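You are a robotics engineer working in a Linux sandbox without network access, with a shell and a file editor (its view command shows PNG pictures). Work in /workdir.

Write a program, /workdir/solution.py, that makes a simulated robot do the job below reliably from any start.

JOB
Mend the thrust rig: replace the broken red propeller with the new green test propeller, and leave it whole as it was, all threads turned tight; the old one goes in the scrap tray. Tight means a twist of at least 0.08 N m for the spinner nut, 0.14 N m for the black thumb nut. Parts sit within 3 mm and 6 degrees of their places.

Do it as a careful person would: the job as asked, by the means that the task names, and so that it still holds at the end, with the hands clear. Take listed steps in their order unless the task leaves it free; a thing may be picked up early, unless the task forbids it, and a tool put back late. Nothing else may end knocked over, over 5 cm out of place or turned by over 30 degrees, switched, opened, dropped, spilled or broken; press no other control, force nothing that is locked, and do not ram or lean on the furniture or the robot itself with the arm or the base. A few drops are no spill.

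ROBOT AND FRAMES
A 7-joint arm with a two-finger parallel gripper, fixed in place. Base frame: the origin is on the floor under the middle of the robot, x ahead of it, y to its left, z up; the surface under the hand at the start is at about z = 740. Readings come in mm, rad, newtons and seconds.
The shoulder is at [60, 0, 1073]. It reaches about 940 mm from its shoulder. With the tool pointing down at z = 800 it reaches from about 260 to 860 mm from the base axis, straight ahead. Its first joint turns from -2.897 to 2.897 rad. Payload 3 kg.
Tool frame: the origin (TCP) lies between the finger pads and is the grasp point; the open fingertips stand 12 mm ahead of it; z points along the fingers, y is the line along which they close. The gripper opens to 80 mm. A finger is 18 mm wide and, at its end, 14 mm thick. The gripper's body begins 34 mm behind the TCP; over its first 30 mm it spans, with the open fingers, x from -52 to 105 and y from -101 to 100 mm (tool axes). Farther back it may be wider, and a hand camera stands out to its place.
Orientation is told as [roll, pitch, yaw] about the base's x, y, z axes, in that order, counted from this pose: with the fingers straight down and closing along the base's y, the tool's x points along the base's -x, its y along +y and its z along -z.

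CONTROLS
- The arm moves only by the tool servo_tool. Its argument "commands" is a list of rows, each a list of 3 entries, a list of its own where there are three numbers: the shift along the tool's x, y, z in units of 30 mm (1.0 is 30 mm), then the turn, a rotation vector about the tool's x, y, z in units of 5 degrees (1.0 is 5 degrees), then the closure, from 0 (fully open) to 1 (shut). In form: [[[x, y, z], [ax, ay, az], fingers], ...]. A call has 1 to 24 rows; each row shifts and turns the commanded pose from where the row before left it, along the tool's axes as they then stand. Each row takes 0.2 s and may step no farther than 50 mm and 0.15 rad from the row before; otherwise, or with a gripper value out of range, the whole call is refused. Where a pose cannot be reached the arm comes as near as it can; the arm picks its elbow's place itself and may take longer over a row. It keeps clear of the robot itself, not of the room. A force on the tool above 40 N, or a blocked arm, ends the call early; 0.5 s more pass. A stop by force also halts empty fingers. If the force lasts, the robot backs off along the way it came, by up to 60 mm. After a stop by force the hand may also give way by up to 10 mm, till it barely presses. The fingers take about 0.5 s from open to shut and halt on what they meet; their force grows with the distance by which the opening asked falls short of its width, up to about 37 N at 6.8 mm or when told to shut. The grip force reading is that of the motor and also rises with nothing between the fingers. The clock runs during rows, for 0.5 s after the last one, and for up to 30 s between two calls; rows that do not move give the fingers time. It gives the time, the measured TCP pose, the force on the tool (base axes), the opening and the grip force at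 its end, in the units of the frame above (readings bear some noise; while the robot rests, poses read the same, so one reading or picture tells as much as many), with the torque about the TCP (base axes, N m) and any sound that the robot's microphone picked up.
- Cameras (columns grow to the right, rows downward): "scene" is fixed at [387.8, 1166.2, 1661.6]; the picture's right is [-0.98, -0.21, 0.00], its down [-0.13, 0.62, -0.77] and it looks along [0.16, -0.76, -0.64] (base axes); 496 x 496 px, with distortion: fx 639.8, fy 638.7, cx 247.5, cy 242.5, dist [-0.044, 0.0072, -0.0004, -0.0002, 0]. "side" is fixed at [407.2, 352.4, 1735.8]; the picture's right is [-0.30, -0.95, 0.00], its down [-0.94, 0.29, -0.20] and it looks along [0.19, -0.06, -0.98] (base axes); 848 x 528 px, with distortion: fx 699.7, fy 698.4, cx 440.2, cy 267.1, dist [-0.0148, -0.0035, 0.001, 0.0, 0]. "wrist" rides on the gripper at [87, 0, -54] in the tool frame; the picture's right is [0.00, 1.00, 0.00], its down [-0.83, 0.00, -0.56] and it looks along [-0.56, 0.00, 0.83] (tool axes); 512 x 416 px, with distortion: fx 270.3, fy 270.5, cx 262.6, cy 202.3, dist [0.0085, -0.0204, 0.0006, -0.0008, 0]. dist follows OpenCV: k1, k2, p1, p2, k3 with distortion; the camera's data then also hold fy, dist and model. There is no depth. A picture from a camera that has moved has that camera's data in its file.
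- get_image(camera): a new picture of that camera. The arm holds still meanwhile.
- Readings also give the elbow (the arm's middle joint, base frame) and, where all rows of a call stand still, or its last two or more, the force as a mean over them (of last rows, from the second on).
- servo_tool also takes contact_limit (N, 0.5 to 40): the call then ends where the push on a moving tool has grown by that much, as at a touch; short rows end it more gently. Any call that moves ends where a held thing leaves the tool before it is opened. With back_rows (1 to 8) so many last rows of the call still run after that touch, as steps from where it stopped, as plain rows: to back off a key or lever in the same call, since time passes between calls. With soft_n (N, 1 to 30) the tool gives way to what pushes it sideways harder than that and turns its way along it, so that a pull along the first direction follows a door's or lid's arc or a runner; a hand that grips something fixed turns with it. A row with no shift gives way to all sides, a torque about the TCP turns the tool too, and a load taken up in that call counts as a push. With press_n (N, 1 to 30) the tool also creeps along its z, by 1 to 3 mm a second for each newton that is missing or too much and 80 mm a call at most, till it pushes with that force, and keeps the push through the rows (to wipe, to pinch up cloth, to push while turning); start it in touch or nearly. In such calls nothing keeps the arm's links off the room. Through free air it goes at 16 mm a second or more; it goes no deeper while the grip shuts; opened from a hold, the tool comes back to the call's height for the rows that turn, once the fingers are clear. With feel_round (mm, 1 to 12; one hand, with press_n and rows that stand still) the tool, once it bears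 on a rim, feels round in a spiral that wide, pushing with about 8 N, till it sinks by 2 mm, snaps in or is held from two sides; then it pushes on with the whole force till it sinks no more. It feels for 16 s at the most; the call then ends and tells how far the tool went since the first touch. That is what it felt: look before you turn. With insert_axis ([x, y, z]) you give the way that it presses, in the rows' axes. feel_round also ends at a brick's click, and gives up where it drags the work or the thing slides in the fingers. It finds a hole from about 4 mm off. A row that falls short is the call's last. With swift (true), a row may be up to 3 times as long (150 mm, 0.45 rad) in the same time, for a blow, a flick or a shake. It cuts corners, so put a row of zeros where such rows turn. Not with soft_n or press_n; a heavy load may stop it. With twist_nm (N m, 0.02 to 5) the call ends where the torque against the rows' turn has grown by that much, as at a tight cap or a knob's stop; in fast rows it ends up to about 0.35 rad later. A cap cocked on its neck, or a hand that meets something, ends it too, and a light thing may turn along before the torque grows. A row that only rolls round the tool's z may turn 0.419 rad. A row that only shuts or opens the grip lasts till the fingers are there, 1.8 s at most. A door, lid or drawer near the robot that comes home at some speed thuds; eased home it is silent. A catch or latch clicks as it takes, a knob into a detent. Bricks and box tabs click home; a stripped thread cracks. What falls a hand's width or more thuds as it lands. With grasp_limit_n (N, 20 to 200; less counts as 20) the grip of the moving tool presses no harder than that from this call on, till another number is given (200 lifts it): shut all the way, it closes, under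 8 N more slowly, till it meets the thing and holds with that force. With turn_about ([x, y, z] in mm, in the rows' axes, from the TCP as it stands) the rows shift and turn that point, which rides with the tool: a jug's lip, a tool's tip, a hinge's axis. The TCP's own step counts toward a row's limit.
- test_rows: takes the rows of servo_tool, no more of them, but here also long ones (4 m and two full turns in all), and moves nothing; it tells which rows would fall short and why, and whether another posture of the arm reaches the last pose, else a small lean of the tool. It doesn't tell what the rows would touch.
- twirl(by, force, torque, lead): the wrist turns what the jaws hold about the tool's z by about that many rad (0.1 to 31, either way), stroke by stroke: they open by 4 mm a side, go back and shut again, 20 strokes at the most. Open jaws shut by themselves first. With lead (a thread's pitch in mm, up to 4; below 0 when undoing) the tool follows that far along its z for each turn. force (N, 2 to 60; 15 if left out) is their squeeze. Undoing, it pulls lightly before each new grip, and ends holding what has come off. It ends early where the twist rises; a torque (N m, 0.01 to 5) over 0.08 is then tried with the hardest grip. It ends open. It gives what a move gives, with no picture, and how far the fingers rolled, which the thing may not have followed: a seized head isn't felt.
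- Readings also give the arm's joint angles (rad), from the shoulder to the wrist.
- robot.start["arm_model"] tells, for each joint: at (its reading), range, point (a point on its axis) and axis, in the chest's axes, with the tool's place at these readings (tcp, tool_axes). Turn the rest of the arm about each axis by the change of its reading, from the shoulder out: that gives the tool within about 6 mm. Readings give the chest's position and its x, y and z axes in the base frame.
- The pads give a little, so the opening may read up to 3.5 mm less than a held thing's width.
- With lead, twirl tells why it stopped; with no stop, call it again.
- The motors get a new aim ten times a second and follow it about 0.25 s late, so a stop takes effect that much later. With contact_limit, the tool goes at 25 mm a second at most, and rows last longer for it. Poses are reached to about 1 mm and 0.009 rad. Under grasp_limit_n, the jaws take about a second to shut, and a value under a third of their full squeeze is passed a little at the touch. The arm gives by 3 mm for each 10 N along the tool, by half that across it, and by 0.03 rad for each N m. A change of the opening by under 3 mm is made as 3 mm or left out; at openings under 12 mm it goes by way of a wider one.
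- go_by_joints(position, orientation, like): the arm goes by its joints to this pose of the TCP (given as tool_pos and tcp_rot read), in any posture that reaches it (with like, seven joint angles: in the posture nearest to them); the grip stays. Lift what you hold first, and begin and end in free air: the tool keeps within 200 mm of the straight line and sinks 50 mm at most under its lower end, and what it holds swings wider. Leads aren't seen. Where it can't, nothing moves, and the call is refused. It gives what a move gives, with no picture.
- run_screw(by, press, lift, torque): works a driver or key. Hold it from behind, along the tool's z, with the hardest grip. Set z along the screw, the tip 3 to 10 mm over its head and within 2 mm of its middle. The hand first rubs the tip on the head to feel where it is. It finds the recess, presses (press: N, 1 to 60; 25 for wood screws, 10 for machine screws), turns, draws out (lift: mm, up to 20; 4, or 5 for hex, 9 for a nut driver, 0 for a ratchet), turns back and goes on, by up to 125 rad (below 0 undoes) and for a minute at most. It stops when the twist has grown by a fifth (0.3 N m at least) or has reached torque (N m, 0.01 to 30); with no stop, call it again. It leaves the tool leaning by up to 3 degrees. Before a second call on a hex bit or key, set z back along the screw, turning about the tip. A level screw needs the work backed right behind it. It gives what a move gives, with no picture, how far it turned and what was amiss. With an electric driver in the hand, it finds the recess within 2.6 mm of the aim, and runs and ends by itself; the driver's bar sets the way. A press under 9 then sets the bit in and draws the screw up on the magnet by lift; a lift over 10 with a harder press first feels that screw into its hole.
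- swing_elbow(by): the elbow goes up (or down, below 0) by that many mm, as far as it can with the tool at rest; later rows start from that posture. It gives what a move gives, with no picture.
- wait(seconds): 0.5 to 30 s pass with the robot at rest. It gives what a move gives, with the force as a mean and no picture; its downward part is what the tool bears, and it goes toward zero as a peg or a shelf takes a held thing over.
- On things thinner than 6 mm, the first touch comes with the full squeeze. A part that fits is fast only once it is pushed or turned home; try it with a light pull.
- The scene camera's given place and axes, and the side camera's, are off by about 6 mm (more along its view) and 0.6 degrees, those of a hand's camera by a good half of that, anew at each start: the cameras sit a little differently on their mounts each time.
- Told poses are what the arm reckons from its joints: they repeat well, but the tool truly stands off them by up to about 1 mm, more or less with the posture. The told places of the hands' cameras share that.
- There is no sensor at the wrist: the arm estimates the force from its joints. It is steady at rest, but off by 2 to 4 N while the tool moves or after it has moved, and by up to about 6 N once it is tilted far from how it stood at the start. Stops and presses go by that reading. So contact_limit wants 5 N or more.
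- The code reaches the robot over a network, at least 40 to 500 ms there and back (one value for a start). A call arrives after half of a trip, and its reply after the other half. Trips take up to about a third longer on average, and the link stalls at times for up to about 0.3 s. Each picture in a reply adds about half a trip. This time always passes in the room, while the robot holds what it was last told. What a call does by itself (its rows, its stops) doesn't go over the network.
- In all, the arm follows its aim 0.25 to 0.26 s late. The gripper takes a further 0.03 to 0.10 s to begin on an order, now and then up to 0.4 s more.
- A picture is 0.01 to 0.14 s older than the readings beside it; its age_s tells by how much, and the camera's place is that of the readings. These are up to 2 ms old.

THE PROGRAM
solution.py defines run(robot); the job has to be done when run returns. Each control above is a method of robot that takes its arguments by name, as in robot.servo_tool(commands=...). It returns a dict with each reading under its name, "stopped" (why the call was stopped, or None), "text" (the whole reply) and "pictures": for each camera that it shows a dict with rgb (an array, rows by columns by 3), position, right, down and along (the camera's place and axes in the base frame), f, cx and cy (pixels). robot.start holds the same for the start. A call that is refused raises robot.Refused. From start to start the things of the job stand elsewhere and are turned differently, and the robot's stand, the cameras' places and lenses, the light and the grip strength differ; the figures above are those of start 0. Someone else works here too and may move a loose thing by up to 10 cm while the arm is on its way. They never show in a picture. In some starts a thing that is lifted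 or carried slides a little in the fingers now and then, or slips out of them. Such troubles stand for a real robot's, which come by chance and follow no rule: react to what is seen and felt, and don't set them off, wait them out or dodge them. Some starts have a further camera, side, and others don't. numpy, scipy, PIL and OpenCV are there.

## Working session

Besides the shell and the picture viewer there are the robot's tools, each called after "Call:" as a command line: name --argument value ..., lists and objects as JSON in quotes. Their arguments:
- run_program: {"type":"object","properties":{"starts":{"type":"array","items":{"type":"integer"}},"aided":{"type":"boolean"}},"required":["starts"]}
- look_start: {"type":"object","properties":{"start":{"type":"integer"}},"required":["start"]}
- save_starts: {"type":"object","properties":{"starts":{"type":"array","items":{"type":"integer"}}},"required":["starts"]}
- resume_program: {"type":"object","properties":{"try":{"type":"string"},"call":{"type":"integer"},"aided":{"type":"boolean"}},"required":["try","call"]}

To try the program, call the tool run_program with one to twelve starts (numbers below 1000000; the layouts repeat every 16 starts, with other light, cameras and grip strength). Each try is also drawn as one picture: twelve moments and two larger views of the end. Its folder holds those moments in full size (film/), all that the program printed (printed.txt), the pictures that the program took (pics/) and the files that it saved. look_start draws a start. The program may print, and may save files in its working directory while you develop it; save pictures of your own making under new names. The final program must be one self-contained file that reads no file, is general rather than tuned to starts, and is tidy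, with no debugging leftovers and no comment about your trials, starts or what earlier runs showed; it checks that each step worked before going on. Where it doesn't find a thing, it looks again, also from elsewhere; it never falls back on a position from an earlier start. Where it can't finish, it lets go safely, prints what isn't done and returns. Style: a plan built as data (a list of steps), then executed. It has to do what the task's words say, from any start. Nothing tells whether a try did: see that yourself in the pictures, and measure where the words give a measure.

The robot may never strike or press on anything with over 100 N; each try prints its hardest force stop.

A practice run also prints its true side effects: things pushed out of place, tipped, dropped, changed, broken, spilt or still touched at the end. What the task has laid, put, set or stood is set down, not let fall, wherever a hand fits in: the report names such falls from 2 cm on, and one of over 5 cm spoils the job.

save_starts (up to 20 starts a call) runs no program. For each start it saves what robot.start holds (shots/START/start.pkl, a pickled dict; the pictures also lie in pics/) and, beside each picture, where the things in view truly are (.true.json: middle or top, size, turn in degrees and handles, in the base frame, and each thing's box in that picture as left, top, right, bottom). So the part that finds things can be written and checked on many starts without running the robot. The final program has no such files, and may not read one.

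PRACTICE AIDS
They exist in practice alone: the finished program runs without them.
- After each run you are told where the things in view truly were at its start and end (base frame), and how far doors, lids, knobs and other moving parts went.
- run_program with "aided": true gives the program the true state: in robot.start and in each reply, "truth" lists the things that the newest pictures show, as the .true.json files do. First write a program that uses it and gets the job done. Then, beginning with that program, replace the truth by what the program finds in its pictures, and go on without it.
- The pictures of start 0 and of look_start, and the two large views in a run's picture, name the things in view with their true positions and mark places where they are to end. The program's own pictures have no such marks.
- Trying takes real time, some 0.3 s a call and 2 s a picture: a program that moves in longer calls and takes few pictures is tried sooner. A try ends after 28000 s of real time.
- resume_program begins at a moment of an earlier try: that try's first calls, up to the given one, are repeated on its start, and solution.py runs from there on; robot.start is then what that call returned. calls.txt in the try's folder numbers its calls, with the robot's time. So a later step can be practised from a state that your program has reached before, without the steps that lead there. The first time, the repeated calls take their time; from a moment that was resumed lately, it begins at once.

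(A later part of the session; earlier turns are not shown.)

```bash
cd /workdir && ls && wc -l src/*.py && ls runs 2>/dev/null | tail -20; ls -d */ 
```

```text
__pycache__
dev
keep
pics
runs
shots
solution.py
src
start0
view
  102 src/a_head.py
  373 src/b_see.py
  221 src/c_arm.py
 1100 src/d_job.py
 1796 total
029_start14
029_start15
029_start2
029_start3
029_start4
029_start5
029_start7
029_start8
030_start16
030_start17
030_start18
030_start19
030_start20
030_start21
030_start22
030_start24
030_start25
030_start26
030_start30
030_start31
__pycache__/
dev/
keep/
pics/
runs/
shots/
src/
start0/
view/
```

```bash
cd /workdir && cat src/a_head.py src/b_see.py
```

```text
"""Mend the thrust rig: swap the broken red propeller for the green one.

The job is the list PLAN at the end of this file. Lengths are in mm, angles in
rad, places in the base frame. Heights of parts count from the bench top.
"""
from contextlib import suppress
from dataclasses import dataclass
from itertools import product

import cv2
import numpy as np
from scipy import ndimage
from scipy.spatial.transform import Rotation

UP = np.array([0.0, 0.0, 1.0])
NO_TILT = np.zeros(3)

# The rig, as built.
BENCH = 740.0                      # first guess; a touch on the guard sets it right
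GUARD_SEAT = 99.0                  # the guard's underside on its posts
GUARD_THICK, GUARD_TALL = 5.0, 22.0
GUARD_RINGS = ((66.0, 70.0), (40.0, 44.0))
BAR_HALF, SPOKE_HALF = 8.0, 2.7
POST_SPAN, STUD_TOP = 82.0, 113.5
HUB_SEAT, HUB_TALL, HUB_WIDE = 66.0, 9.3, 14.0
SHAFT_TOP = 81.7
PLATE_TOP = 6.0
PEG_SEAT = 18.0
TRAY_SIZE, TRAY_FLOOR, TRAY_RIM = (170.0, 110.0), 4.0, 30.0
LEAD = 0.8                         # of all three threads

# Upright solids: x and y of the middle, half length, half width, rounding, bottom, top. The rig's x points back.
FITTINGS = [(0, 0, 72, 105, 0, 0, PLATE_TOP),
            (-46, -45, 17, 25, 0, 0, 18), (29, 0, 39, 8, 0, 0, 42), (36, 49, 15, 19, 0, 0, 14),
            (0, 0, 0, 0, 19, 28, 46), (0, 0, 0, 0, 15, 46, HUB_SEAT), (0, 0, 0, 0, 3, HUB_SEAT, SHAFT_TOP),
            (0, POST_SPAN, 0, 0, 6.5, 0, STUD_TOP), (0, -POST_SPAN, 0, 0, 6.5, 0, STUD_TOP)]
TRAY = ([(0, 0, TRAY_SIZE[0] / 2, TRAY_SIZE[1] / 2, 0, 0, TRAY_FLOOR)]
        + [(side * TRAY_SIZE[0] / 2, 0, 0, TRAY_SIZE[1] / 2, 2, 0, TRAY_RIM) for side in (1, -1)]
        + [(0, side * TRAY_SIZE[1] / 2, TRAY_SIZE[0] / 2, 0, 2, 0, TRAY_RIM) for side in (1, -1)])
CLUTTER = 38.0                     # the height allowed for whatever else lies on the bench

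# The hand, as boxes in its own frame that reach back without end: x from and to, y from and to, the front's z.
HAND = [(-22, 22, -103, 103, -34), (-53, -22, -18, 18, -43), (22, 70, -8, 8, -68), (70, 106, -15, 15, -48),
        (-47, 47, -103, 47, -108), (-110, 110, -110, 110, -148)]
TIP = 12.0                         # fingertips ahead of the TCP
MARGIN = 16.0                      # how much wider than a part the jaws open
PITCH_RANGE = (-0.7, 0.52)         # how far the hand can lean back and ahead with its fingers on the bench
LIGHT, WRENCH, FIRM = 20, 36, 200  # grip limits: to run a nut down, to pull it up, to carry


class Trouble(Exception):
    """Something went wrong that a step may try again."""


class GiveUp(Exception):
    """The job cannot go on."""


def turn(vector):
    return Rotation.from_rotvec(vector).as_matrix()


def spin(angle):
    return turn(UP * angle)


def heading(angle):
    return np.array([np.cos(angle), np.sin(angle), 0.0])


def at_height(place, z):
    return np.array([place[0], place[1], z], float)


def apart(a, b):
    return float(np.hypot(a[0] - b[0], a[1] - b[1]))


def distances(points, place):
    return np.hypot(points[..., 0] - place[0], points[..., 1] - place[1])


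def direction(vector):
    return float(np.arctan2(vector[1], vector[0]))


def nearest_angle(angle, to, period=2 * np.pi):
    return angle + period * np.round((to - angle) / period)


def fill(solids, foot=(0, 0, 0), yaw=0.0):
    """Points all through these solids, set up at `foot`."""
    points = []
    for x, y, long, wide, rounding, bottom, top in solids:
        spans = (-long - rounding, long + rounding), (-wide - rounding, wide + rounding), (bottom, top)
        ticks = [np.linspace(low, high, int((high - low) / 5) + 2) for low, high in spans]
        grid = np.stack(np.meshgrid(*ticks), -1).reshape(-1, 3)
        beyond = np.linalg.norm(np.maximum(np.abs(grid[:, :2]) - (long, wide), 0), axis=1)
        points.append(grid[beyond <= rounding + 1.5] + (x, y, 0))
    return np.concatenate(points) @ spin(yaw).T + foot


# ---------------------------------------------------------------- pictures

def camera_pose(picture):
    return np.array(picture['position'], float), np.array([picture[key] for key in ('right', 'down', 'along')], float).T


class View:
    """A picture with its camera. `mount` corrects the camera's told place, axes and focal length."""

    def __init__(self, picture, mount=None, tool=None):
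        self.picture, self.tool = picture, tool
        self.rgb = np.asarray(picture['rgb'], np.float32)
        self.middle = np.array([picture['cx'], picture['cy']], float)
        self.dist = np.array(picture.get('dist', np.zeros(5)), float)
        self.correct(np.zeros(7) if mount is None else mount)
        self.last_row = self.rgb.shape[0] - 2
        if tool is not None:
            self.last_row = self.project(tool[0] + tool[1] @ [9.0, 0.0, TIP])[1] - 10

    def correct(self, mount):
        told = self.picture
        eye, axes = camera_pose(told)
        self.eye, self.axes = eye + axes @ mount[:3], axes @ turn(mount[3:6])
        self.focal = np.array([told['f'], told.get('fy', told['f'])]) * (1 + mount[6])
        return self

    def project(self, points):
        seen = (np.asarray(points, float) - self.eye) @ self.axes
        x, y = (np.clip(seen[..., i] / np.maximum(seen[..., 2], 1e-3), -1.5, 1.5) for i in (0, 1))
        k1, k2, p1, p2, k3 = self.dist
        rr = x * x + y * y
        gain = 1 + rr * (k1 + rr * (k2 + rr * k3))
        bent = [x * gain + 2 * p1 * x * y + p2 * (rr + 2 * x * x),
                y * gain + 2 * p2 * x * y + p1 * (rr + 2 * y * y)]
        return np.stack(bent, -1) * self.focal + self.middle

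    def sample(self, pixels):
        pixels = pixels.astype(np.float32)
        return cv2.remap(self.rgb, pixels[..., 0], pixels[..., 1], cv2.INTER_LINEAR)

    def shows(self, pixels, past_fingers=False):
        last = self.rgb.shape[0] - 2 if past_fingers else self.last_row
        x, y = pixels[..., 0], pixels[..., 1]
        return (x > 1) & (x < self.rgb.shape[1] - 2) & (y > 1) & (y < last)


class Chart:
    """A view redrawn from straight above, true to scale on the plane through `centre`."""

    def __init__(self, view, centre, half, step, past_fingers=False, tilt=NO_TILT):
        self.step, self.eye = step, view.eye
        ticks = np.arange(-half, half + step / 2, step)
        self.points = centre + np.stack(np.meshgrid(ticks, ticks), -1) @ turn(tilt).T[:2]
        pixels = view.project(self.points)
        self.rgb = view.sample(pixels)
        self.known = view.shows(pixels, past_fingers)

    def offsets(self, reach):
        ticks = np.arange(-round(reach / self.step), round(reach / self.step) + 1) * self.step
        return np.meshgrid(ticks, ticks)

    def mean(self, values, kernel, least=0.5):
        """The mean of `values` under `kernel` at each place; 0 where too little of it is in view."""
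        kernel = kernel.astype(np.float32) / kernel.sum()
        seen, total = (cv2.filter2D(layer.astype(np.float32), -1, kernel, borderType=cv2.BORDER_CONSTANT)
                       for layer in (self.known, values * self.known))
        return np.where(seen > least, total / np.maximum(seen, 1e-3), 0.0)

    def hidden_by(self, points, margin=5.0):
        """Where these points, and all within `margin` of them, show in a level chart."""
        corner, rays = self.points[0, 0], points[points[:, 2] < self.eye[2] - 10] - self.eye
        cells = np.round((self.eye + rays * (corner[2] - self.eye[2]) / rays[:, 2:] - corner) / self.step).astype(int)
        cells = cells[((cells[:, :2] >= 0) & (cells[:, :2] < len(self.points))).all(1)]
        if not len(cells):
            return np.zeros_like(self.known)
        free = np.ones_like(self.known)
        free[cells[:, 1], cells[:, 0]] = False
        return ndimage.distance_transform_edt(free) * self.step < margin

    def peak(self, score):
        best = np.unravel_index(np.argmax(score), score.shape)
        top = ndimage.label(score >= 0.95 * score[best])[0]
        return self.points[top == top[best]].mean(0), float(score[best])

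    def blobs(self, mask, bridge=0.0, skip=False):
        """The patches of `mask` as (points, share of bare wood round them, not counting `skip`)."""
        mask = mask & self.known
        reach = int(round(bridge / self.step))
        joined = ndimage.binary_dilation(mask, iterations=reach) if reach else mask
        labels, _ = ndimage.label(joined, np.ones((3, 3)))
        wood, rim, skip = wooden(self), int(np.ceil(12 / self.step)), np.broadcast_to(skip, mask.shape)
        found = []
        for number, box in enumerate(ndimage.find_objects(labels), 1):
            box = tuple(slice(max(part.start - rim, 0), part.stop + rim) for part in box)
            own = labels[box] == number
            if (own & mask[box]).sum() * self.step ** 2 >= 18:
                away = ndimage.distance_transform_edt(~own) * self.step
                band = (away > 5) & (away <= 12) & ~skip[box]
                found.append((self.points[box][own & mask[box]], wood[box][band].sum() / max(band.sum(), 1)))
        return found


def channels(rgb):
    return rgb[..., 0], rgb[..., 1], rgb[..., 2]


def yellowness(rgb):
    r, g, b = channels(rgb)
    return (np.minimum(r, g) - b) / (np.maximum(r, g) + 20)


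def greenness(rgb):
    r, g, b = channels(rgb)
    return (g - np.maximum(r, b)) / (g + 20)


def redness(rgb):
    r, g, b = channels(rgb)
    return (r - np.maximum(g, b) - 2.5 * np.abs(g - b)) / (r + 20)


def warmth(rgb):
    r, _, b = channels(rgb)
    return (r - b) / (r + 10)


def wood_tone(chart):
    """The warmth and the brightness of the bench top in this chart."""
    r, g, b = channels(chart.rgb)
    warm = warmth(chart.rgb)
    likely = chart.known & (warm > 0.2) & (warm < 0.6) & (g > b) & (r >= g) & (r > 50)
    if not likely.any():
        return 0.4, 150.0
    return float(np.median(warm[likely])), float(np.median(r[likely]))


def wooden(chart):
    tone, _ = wood_tone(chart)
    r, g, b = channels(chart.rgb)
    warm, hue = warmth(chart.rgb), (g - b) / np.maximum(r - b, 1)
    return chart.known & (warm > 0.5 * tone) & (warm < tone + 0.22) & (hue > 0.25) & (hue < 1.0)


def greyish(chart):
    return (warmth(chart.rgb) < 0.5 * wood_tone(chart)[0]) & (greenness(chart.rgb) < 0.12)


@dataclass
class Sighting:
    place: np.ndarray
    yaw: float = 0.0
    score: float = 1.0
    length: float = 0.0
    width: float = 0.0
    tilt: np.ndarray = None
    eye: np.ndarray = None


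def spread(points, score=1.0):
    """The middle, the long axis and the extent of a patch."""
    middle = points.mean(0)
    off = points[:, :2] - middle[:2]
    minor, major = np.linalg.eigh(off.T @ off)[1].T
    return Sighting(middle, direction(major), score, np.ptp(off @ major), np.ptp(off @ minor))


def find_guard(view, centre, half, tilt=NO_TILT):
    """The guard's rings on the plane of `centre`; the yaw is that of its bar."""
    chart = Chart(view, centre, half + 90, 2.0, past_fingers=True, tilt=tilt)
    ink = np.clip((yellowness(chart.rgb) - 0.22) / 0.23, 0, 1)
    radius = np.hypot(*chart.offsets(84))
    rings = [chart.mean(ink, (radius > low - 1) & (radius < high + 1), 0.7) for low, high in GUARD_RINGS]
    gaps = ((radius > 50) & (radius < 60)) | ((radius > 76) & (radius < 84)) | ((radius > 26) & (radius < 34))
    place, score = chart.peak(np.minimum(*rings) - chart.mean(ink, gaps))
    if score < 0.3:
        return None
    off = (chart.points - place) @ turn(tilt)
    near = (np.abs(np.linalg.norm(off, axis=-1) - 43) < 19) & chart.known
    angles = np.radians(np.arange(0, 180, 2))
    bars = [ink[near][np.abs(off[near] @ heading(angle + np.pi / 2)) < BAR_HALF].sum() for angle in angles]
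    return Sighting(place, float(angles[np.argmax(bars)]), score, tilt=tilt)


def find_tray(view, centre, half, rig):
    """A grey oblong of the tray's size with wood round it, not the rig's plate."""
    chart = Chart(view, centre, half + 120, 4.0)
    grey, wood = greyish(chart), wooden(chart)
    dark = chart.rgb.max(-1) < 0.28 * wood_tone(chart)[1]
    allowed = distances(chart.points, rig) > 140
    x, y = chart.offsets(124)
    best = None
    for yaw in np.radians(np.arange(0, 180, 4)):
        beyond = np.maximum(np.abs(x * np.cos(yaw) + y * np.sin(yaw)) - TRAY_SIZE[0] / 2,
                            np.abs(y * np.cos(yaw) - x * np.sin(yaw)) - TRAY_SIZE[1] / 2)
        inside = chart.mean(grey & ~dark, beyond < -20, 0.8) * chart.mean(grey, (beyond >= -20) & (beyond < 0), 0.8)
        place, score = chart.peak(inside * chart.mean(wood, (beyond > 2) & (beyond < 22), 0.7) * allowed)
        if score > 0.45 and (best is None or score > best.score):
            best = Sighting(place, float(yaw), score)
    return best


def find_propeller(view, centre, half, colour, length, rig):
    """A long, thin patch of the propeller's colour; a green one must lie on wood or at the rig."""
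    chart = Chart(view, centre, half + 70, max(half / 250, 0.7))
    for least in (0.15, 0.3, 0.45):
        found = [spread(points, wood) for points, wood in chart.blobs(colour(chart.rgb) > least, bridge=7)]
        found = [one for one in found if 0.75 < one.length / length < 1.3 and one.width < 30
                 and (one.score > 0.55 or colour is redness or apart(one.place, rig) < 140)]
        if found:
            return min(found, key=lambda one: abs(one.length / length - 1) - one.score)
    return None


def find_hole(view, centre, half=6.0):
    """The dark bore in the top of a hub or nut, on the plane of `centre`."""
    chart = Chart(view, centre, half + 7, 0.2, past_fingers=True)
    light = np.log(chart.rgb[..., 1] + 15)
    radius = np.hypot(*chart.offsets(5))
    rise = chart.mean(light, (radius > 3.0) & (radius < 4.6)) - chart.mean(light, (radius > 1.3) & (radius < 2.4))
    rise[distances(chart.points, centre) > half] = 0
    place, score = chart.peak(rise)
    return Sighting(place, score=score) if score > 0.2 else None


def find_nuts(view, centre, half, black, solids):
    """Thumb nuts (black) or the spinner (shiny): small patches that are greyer than the wood round them."""
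    chart = Chart(view, centre, half + 25, max(half / 300, 0.5))
    rgb = ndimage.gaussian_filter(chart.rgb, (0.6 / chart.step, 0.6 / chart.step, 0))
    hidden = chart.hidden_by(solids)
    wood = wooden(chart) & ~hidden & (rgb[..., 0] > 0.4 * wood_tone(chart)[1])
    near_wood = np.hypot(*chart.offsets(30)) < 30
    ground = np.stack([chart.mean(layer * wood, near_wood, 0.1) for layer in channels(rgb)], -1)
    ground /= np.maximum(chart.mean(wood, near_wood, 0.1), 0.05)[..., None]
    grey = 1 - warmth(rgb) / np.maximum(warmth(ground), 0.1)
    level = rgb[..., 1] / np.maximum(ground[..., 1], 10)
    mask = ~hidden & (rgb[..., 2] - rgb[..., 1] < 0.2 * rgb.max(-1) + 6) & (greenness(rgb) < 0.12)
    if black:
        mask &= ((grey > 0.45) & (level < 0.72)) | (level < 0.25)
        mask = ndimage.binary_opening(mask, np.hypot(*chart.offsets(3)) <= 3)
    else:
        mask &= (grey > 0.28) & (level > 0.66)
    narrowest, widest, longest = (8, 27, 40) if black else (4, 22, 32)
    found = [(spread(points, wood), len(points) * chart.step ** 2) for points, wood in chart.blobs(mask, skip=hidden)]
    return [one for one, area in found if one.score > 0.6 and narrowest < one.width < widest and one.length < longest
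            and area > 0.55 * one.width * one.length]


def find_changes(before, after, centre, ignored):
    """Where a nut may have come to lie between two pictures from one place, apart from the points `ignored`."""
    old, new = (Chart(view, centre, 380, 1.25) for view in (before, after))
    blades = np.max([colour(chart.rgb) for colour in (redness, greenness) for chart in (old, new)], 0) > 0.2
    known = old.known & new.known & ~new.hidden_by(ignored, 10) & ~ndimage.binary_dilation(blades, iterations=3)
    was, now = (np.log(ndimage.gaussian_filter(chart.rgb, (0.8, 0.8, 0)) + 20) for chart in (old, new))
    now -= np.median((now - was)[known], axis=0)
    low, high = ndimage.minimum_filter(was, (5, 5, 1)), ndimage.maximum_filter(was, (5, 5, 1))
    change = np.clip(np.maximum(low - now, now - high).max(-1), 0, 0.4) * known
    radius = np.hypot(*new.offsets(32))
    lone = new.mean(change, radius < 10) - 3 * new.mean(change, (radius > 20) & (radius < 32), 0.2)
    found = []
    while len(found) < 3 and lone.max() > 0.07:
        place, score = new.peak(lone)
        found.append(Sighting(place, score=score, eye=after.eye))
        lone[distances(new.points, place) < 30] = 0
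    return found


# ---------------------------------------------------------------- fitting the guard's outline

def guard_outline():
    """Points on the guard's upper edges and their outward normals, in its own frame."""
    points, normals = [], []
    for ring in GUARD_RINGS:
        angles = np.radians(np.arange(2, 360, 5))
        angles = angles[(np.abs(np.sin(angles)) * ring[0] > 13) & (np.abs(np.cos(angles)) * ring[0] > 6)]
        for radius, side in zip(ring, (-1, 1)):
            points += [heading(angle) * radius for angle in angles]
            normals += [heading(angle) * side for angle in angles]
    for sx, sy in ((1, 1), (1, -1), (-1, 1), (-1, -1)):
        for along in (26, 30, 34, 48, 52, 56, 60):
            points += [(sx * along, sy * BAR_HALF, 0), (sx * SPOKE_HALF, sy * along, 0)]
            normals += [(0, sy, 0), (sx, 0, 0)]
    return np.array(points, float) + UP * GUARD_THICK, np.array(normals, float)


def silhouette(view, place, axes, outline):
    """Where the outline shows in the picture, and the picture's direction out of the guard there."""
    points, normals = outline[0] @ axes.T + place, outline[1] @ axes.T
    wall_shows = np.sum((view.eye - points) * normals, 1) > 0
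    points = points - np.outer(wall_shows * (GUARD_THICK - 0.4), axes[:, 2])
    pixels = view.project(points)
    run = view.project(points + np.cross(axes[:, 2], normals)) - pixels
    out = run[:, ::-1] * [1, -1] / (np.linalg.norm(run, axis=1)[:, None] + 1e-9)
    return pixels, out * np.sign(np.sum(out * (view.project(points + normals) - pixels), 1))[:, None]


def yellow_edges(view, pixels, out, reach):
    """Along each direction, the place within `reach` pixels where yellow gives way to the background."""
    steps = np.arange(-reach - 3, reach + 3.01, 0.25)
    lines = pixels[:, None] + out[:, None] * steps[:, None]
    colours = view.sample(lines)
    ink, offsets, each = yellowness(colours), steps[12:-12], np.arange(len(pixels))
    fall = (ink[:, 8:-16] - ink[:, 16:-8]) * (ink[:, 4:-20] > 0.32) * (ink[:, 20:-4] < 0.35)
    best = np.argmax(fall * (1 - 0.3 * (offsets / reach) ** 2), 1)
    across = colours[each[:, None], best[:, None] + np.arange(2, 23)]
    profile = np.einsum('ijk,ik->ij', across, across[:, 0] - across[:, -1])
    inner, outer = profile[:, :3].mean(1, keepdims=True), profile[:, -3:].mean(1, keepdims=True)
    covered = np.clip((profile - outer) / (inner - outer + 1e-6), 0, 1).sum(1)
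    found = pixels + out * (offsets[best] + (covered - 10.5) / 4)[:, None]
    return found, (fall[each, best] > 0.1) & view.shows(lines, past_fingers=True).all(1)


def fit_guard(arrange, guess, spreads, reaches=(22, 14, 8, 4, 2, 2)):
    """Adjust the numbers `guess` till the outline lies on the yellow edges.

    arrange(numbers) gives (view, place, axes) for each picture. Returns the
    numbers and, for each picture, the share of the outline that matches.
    """
    outline, numbers = guard_outline(), np.array(guess, float)
    for reach in reaches:
        seen = []
        for view, place, axes in arrange(numbers):
            pixels, out = silhouette(view, place, axes, outline)
            seen.append((*yellow_edges(view, pixels, out, reach), out))

        def misses(trial):
            return [np.sum((found - silhouette(*scene, outline)[0]) * out, 1)[good]
                    for scene, (found, good, out) in zip(arrange(trial), seen)]

        for _ in range(2):
            miss = np.concatenate(misses(numbers))
            slope = np.array([np.concatenate(misses(numbers + nudge)) - miss
                              for nudge in np.diag(spreads) * 1e-3]).T * 1e3
            weighed = slope.T / (1 + (6 * miss / reach) ** 2)
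            numbers -= spreads * np.linalg.solve(weighed @ slope + np.eye(len(numbers)),
                                                 weighed @ miss + (numbers - guess) / spreads)
    return numbers, [np.sum(np.abs(miss) < 1) / len(outline[0]) for miss in misses(numbers)]


def calibrate(views, rough):
    """The hand camera's mount and the guard's place, from pictures of the guard all round."""
    def arrange(numbers):
        place = at_height(numbers, rough.place[2])
        return [(view.correct(numbers[3:]), place, spin(numbers[2])) for view in views]

    guess = np.r_[rough.place[:2], rough.yaw, np.zeros(7)]
    spreads = np.array([20, 20, 0.2, 4, 4, 4, 0.008, 0.008, 0.008, 0.003])
    numbers, shares = fit_guard(arrange, guess, spreads)
    return numbers[3:], Sighting(at_height(numbers, rough.place[2]), numbers[2], float(np.median(shares)))


def locate_guard(view, place, axes, give, rock):
    """The guard's place and axes near the given ones: `give` mm along x, y, z and `rock` rad about them."""
    def arrange(numbers):
        return [(view, place + numbers[:3], turn(numbers[3:]) @ axes)]

    numbers, shares = fit_guard(arrange, np.zeros(6), np.r_[give, rock].astype(float))
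    return (*arrange(numbers)[0][1:], shares[0])


def find_leaning_guard(view, centre, out):
    """The guard at any height over `centre`, level or on a slant that falls roughly along the bearing `out`."""
    tilts = [NO_TILT] + [np.cross(UP, heading(out + aside)) * slant
                         for slant in (0.2, 0.45, 0.7) for aside in (-0.9, 0, 0.9)]
    rough = [find_guard(view, centre + UP * height, 110, tilt) for height in range(3, 130, 18) for tilt in tilts]
    fits = [locate_guard(view, seen.place - UP * 3, turn(seen.tilt) @ spin(seen.yaw), [10, 10, 10], [0.2, 0.2, 0.2])
            for seen in sorted(filter(None, rough), key=lambda seen: -seen.score)[:4]]
    place, axes, share = max(fits, key=lambda fit: fit[2], default=(None, None, 0.0))
    if share < 0.18:
        return None
    yaw, tilt = yaw_and_tilt(axes @ HAND_DOWN, 0.0)
    return Sighting(place + UP * 3, yaw, share, tilt=tilt)
```

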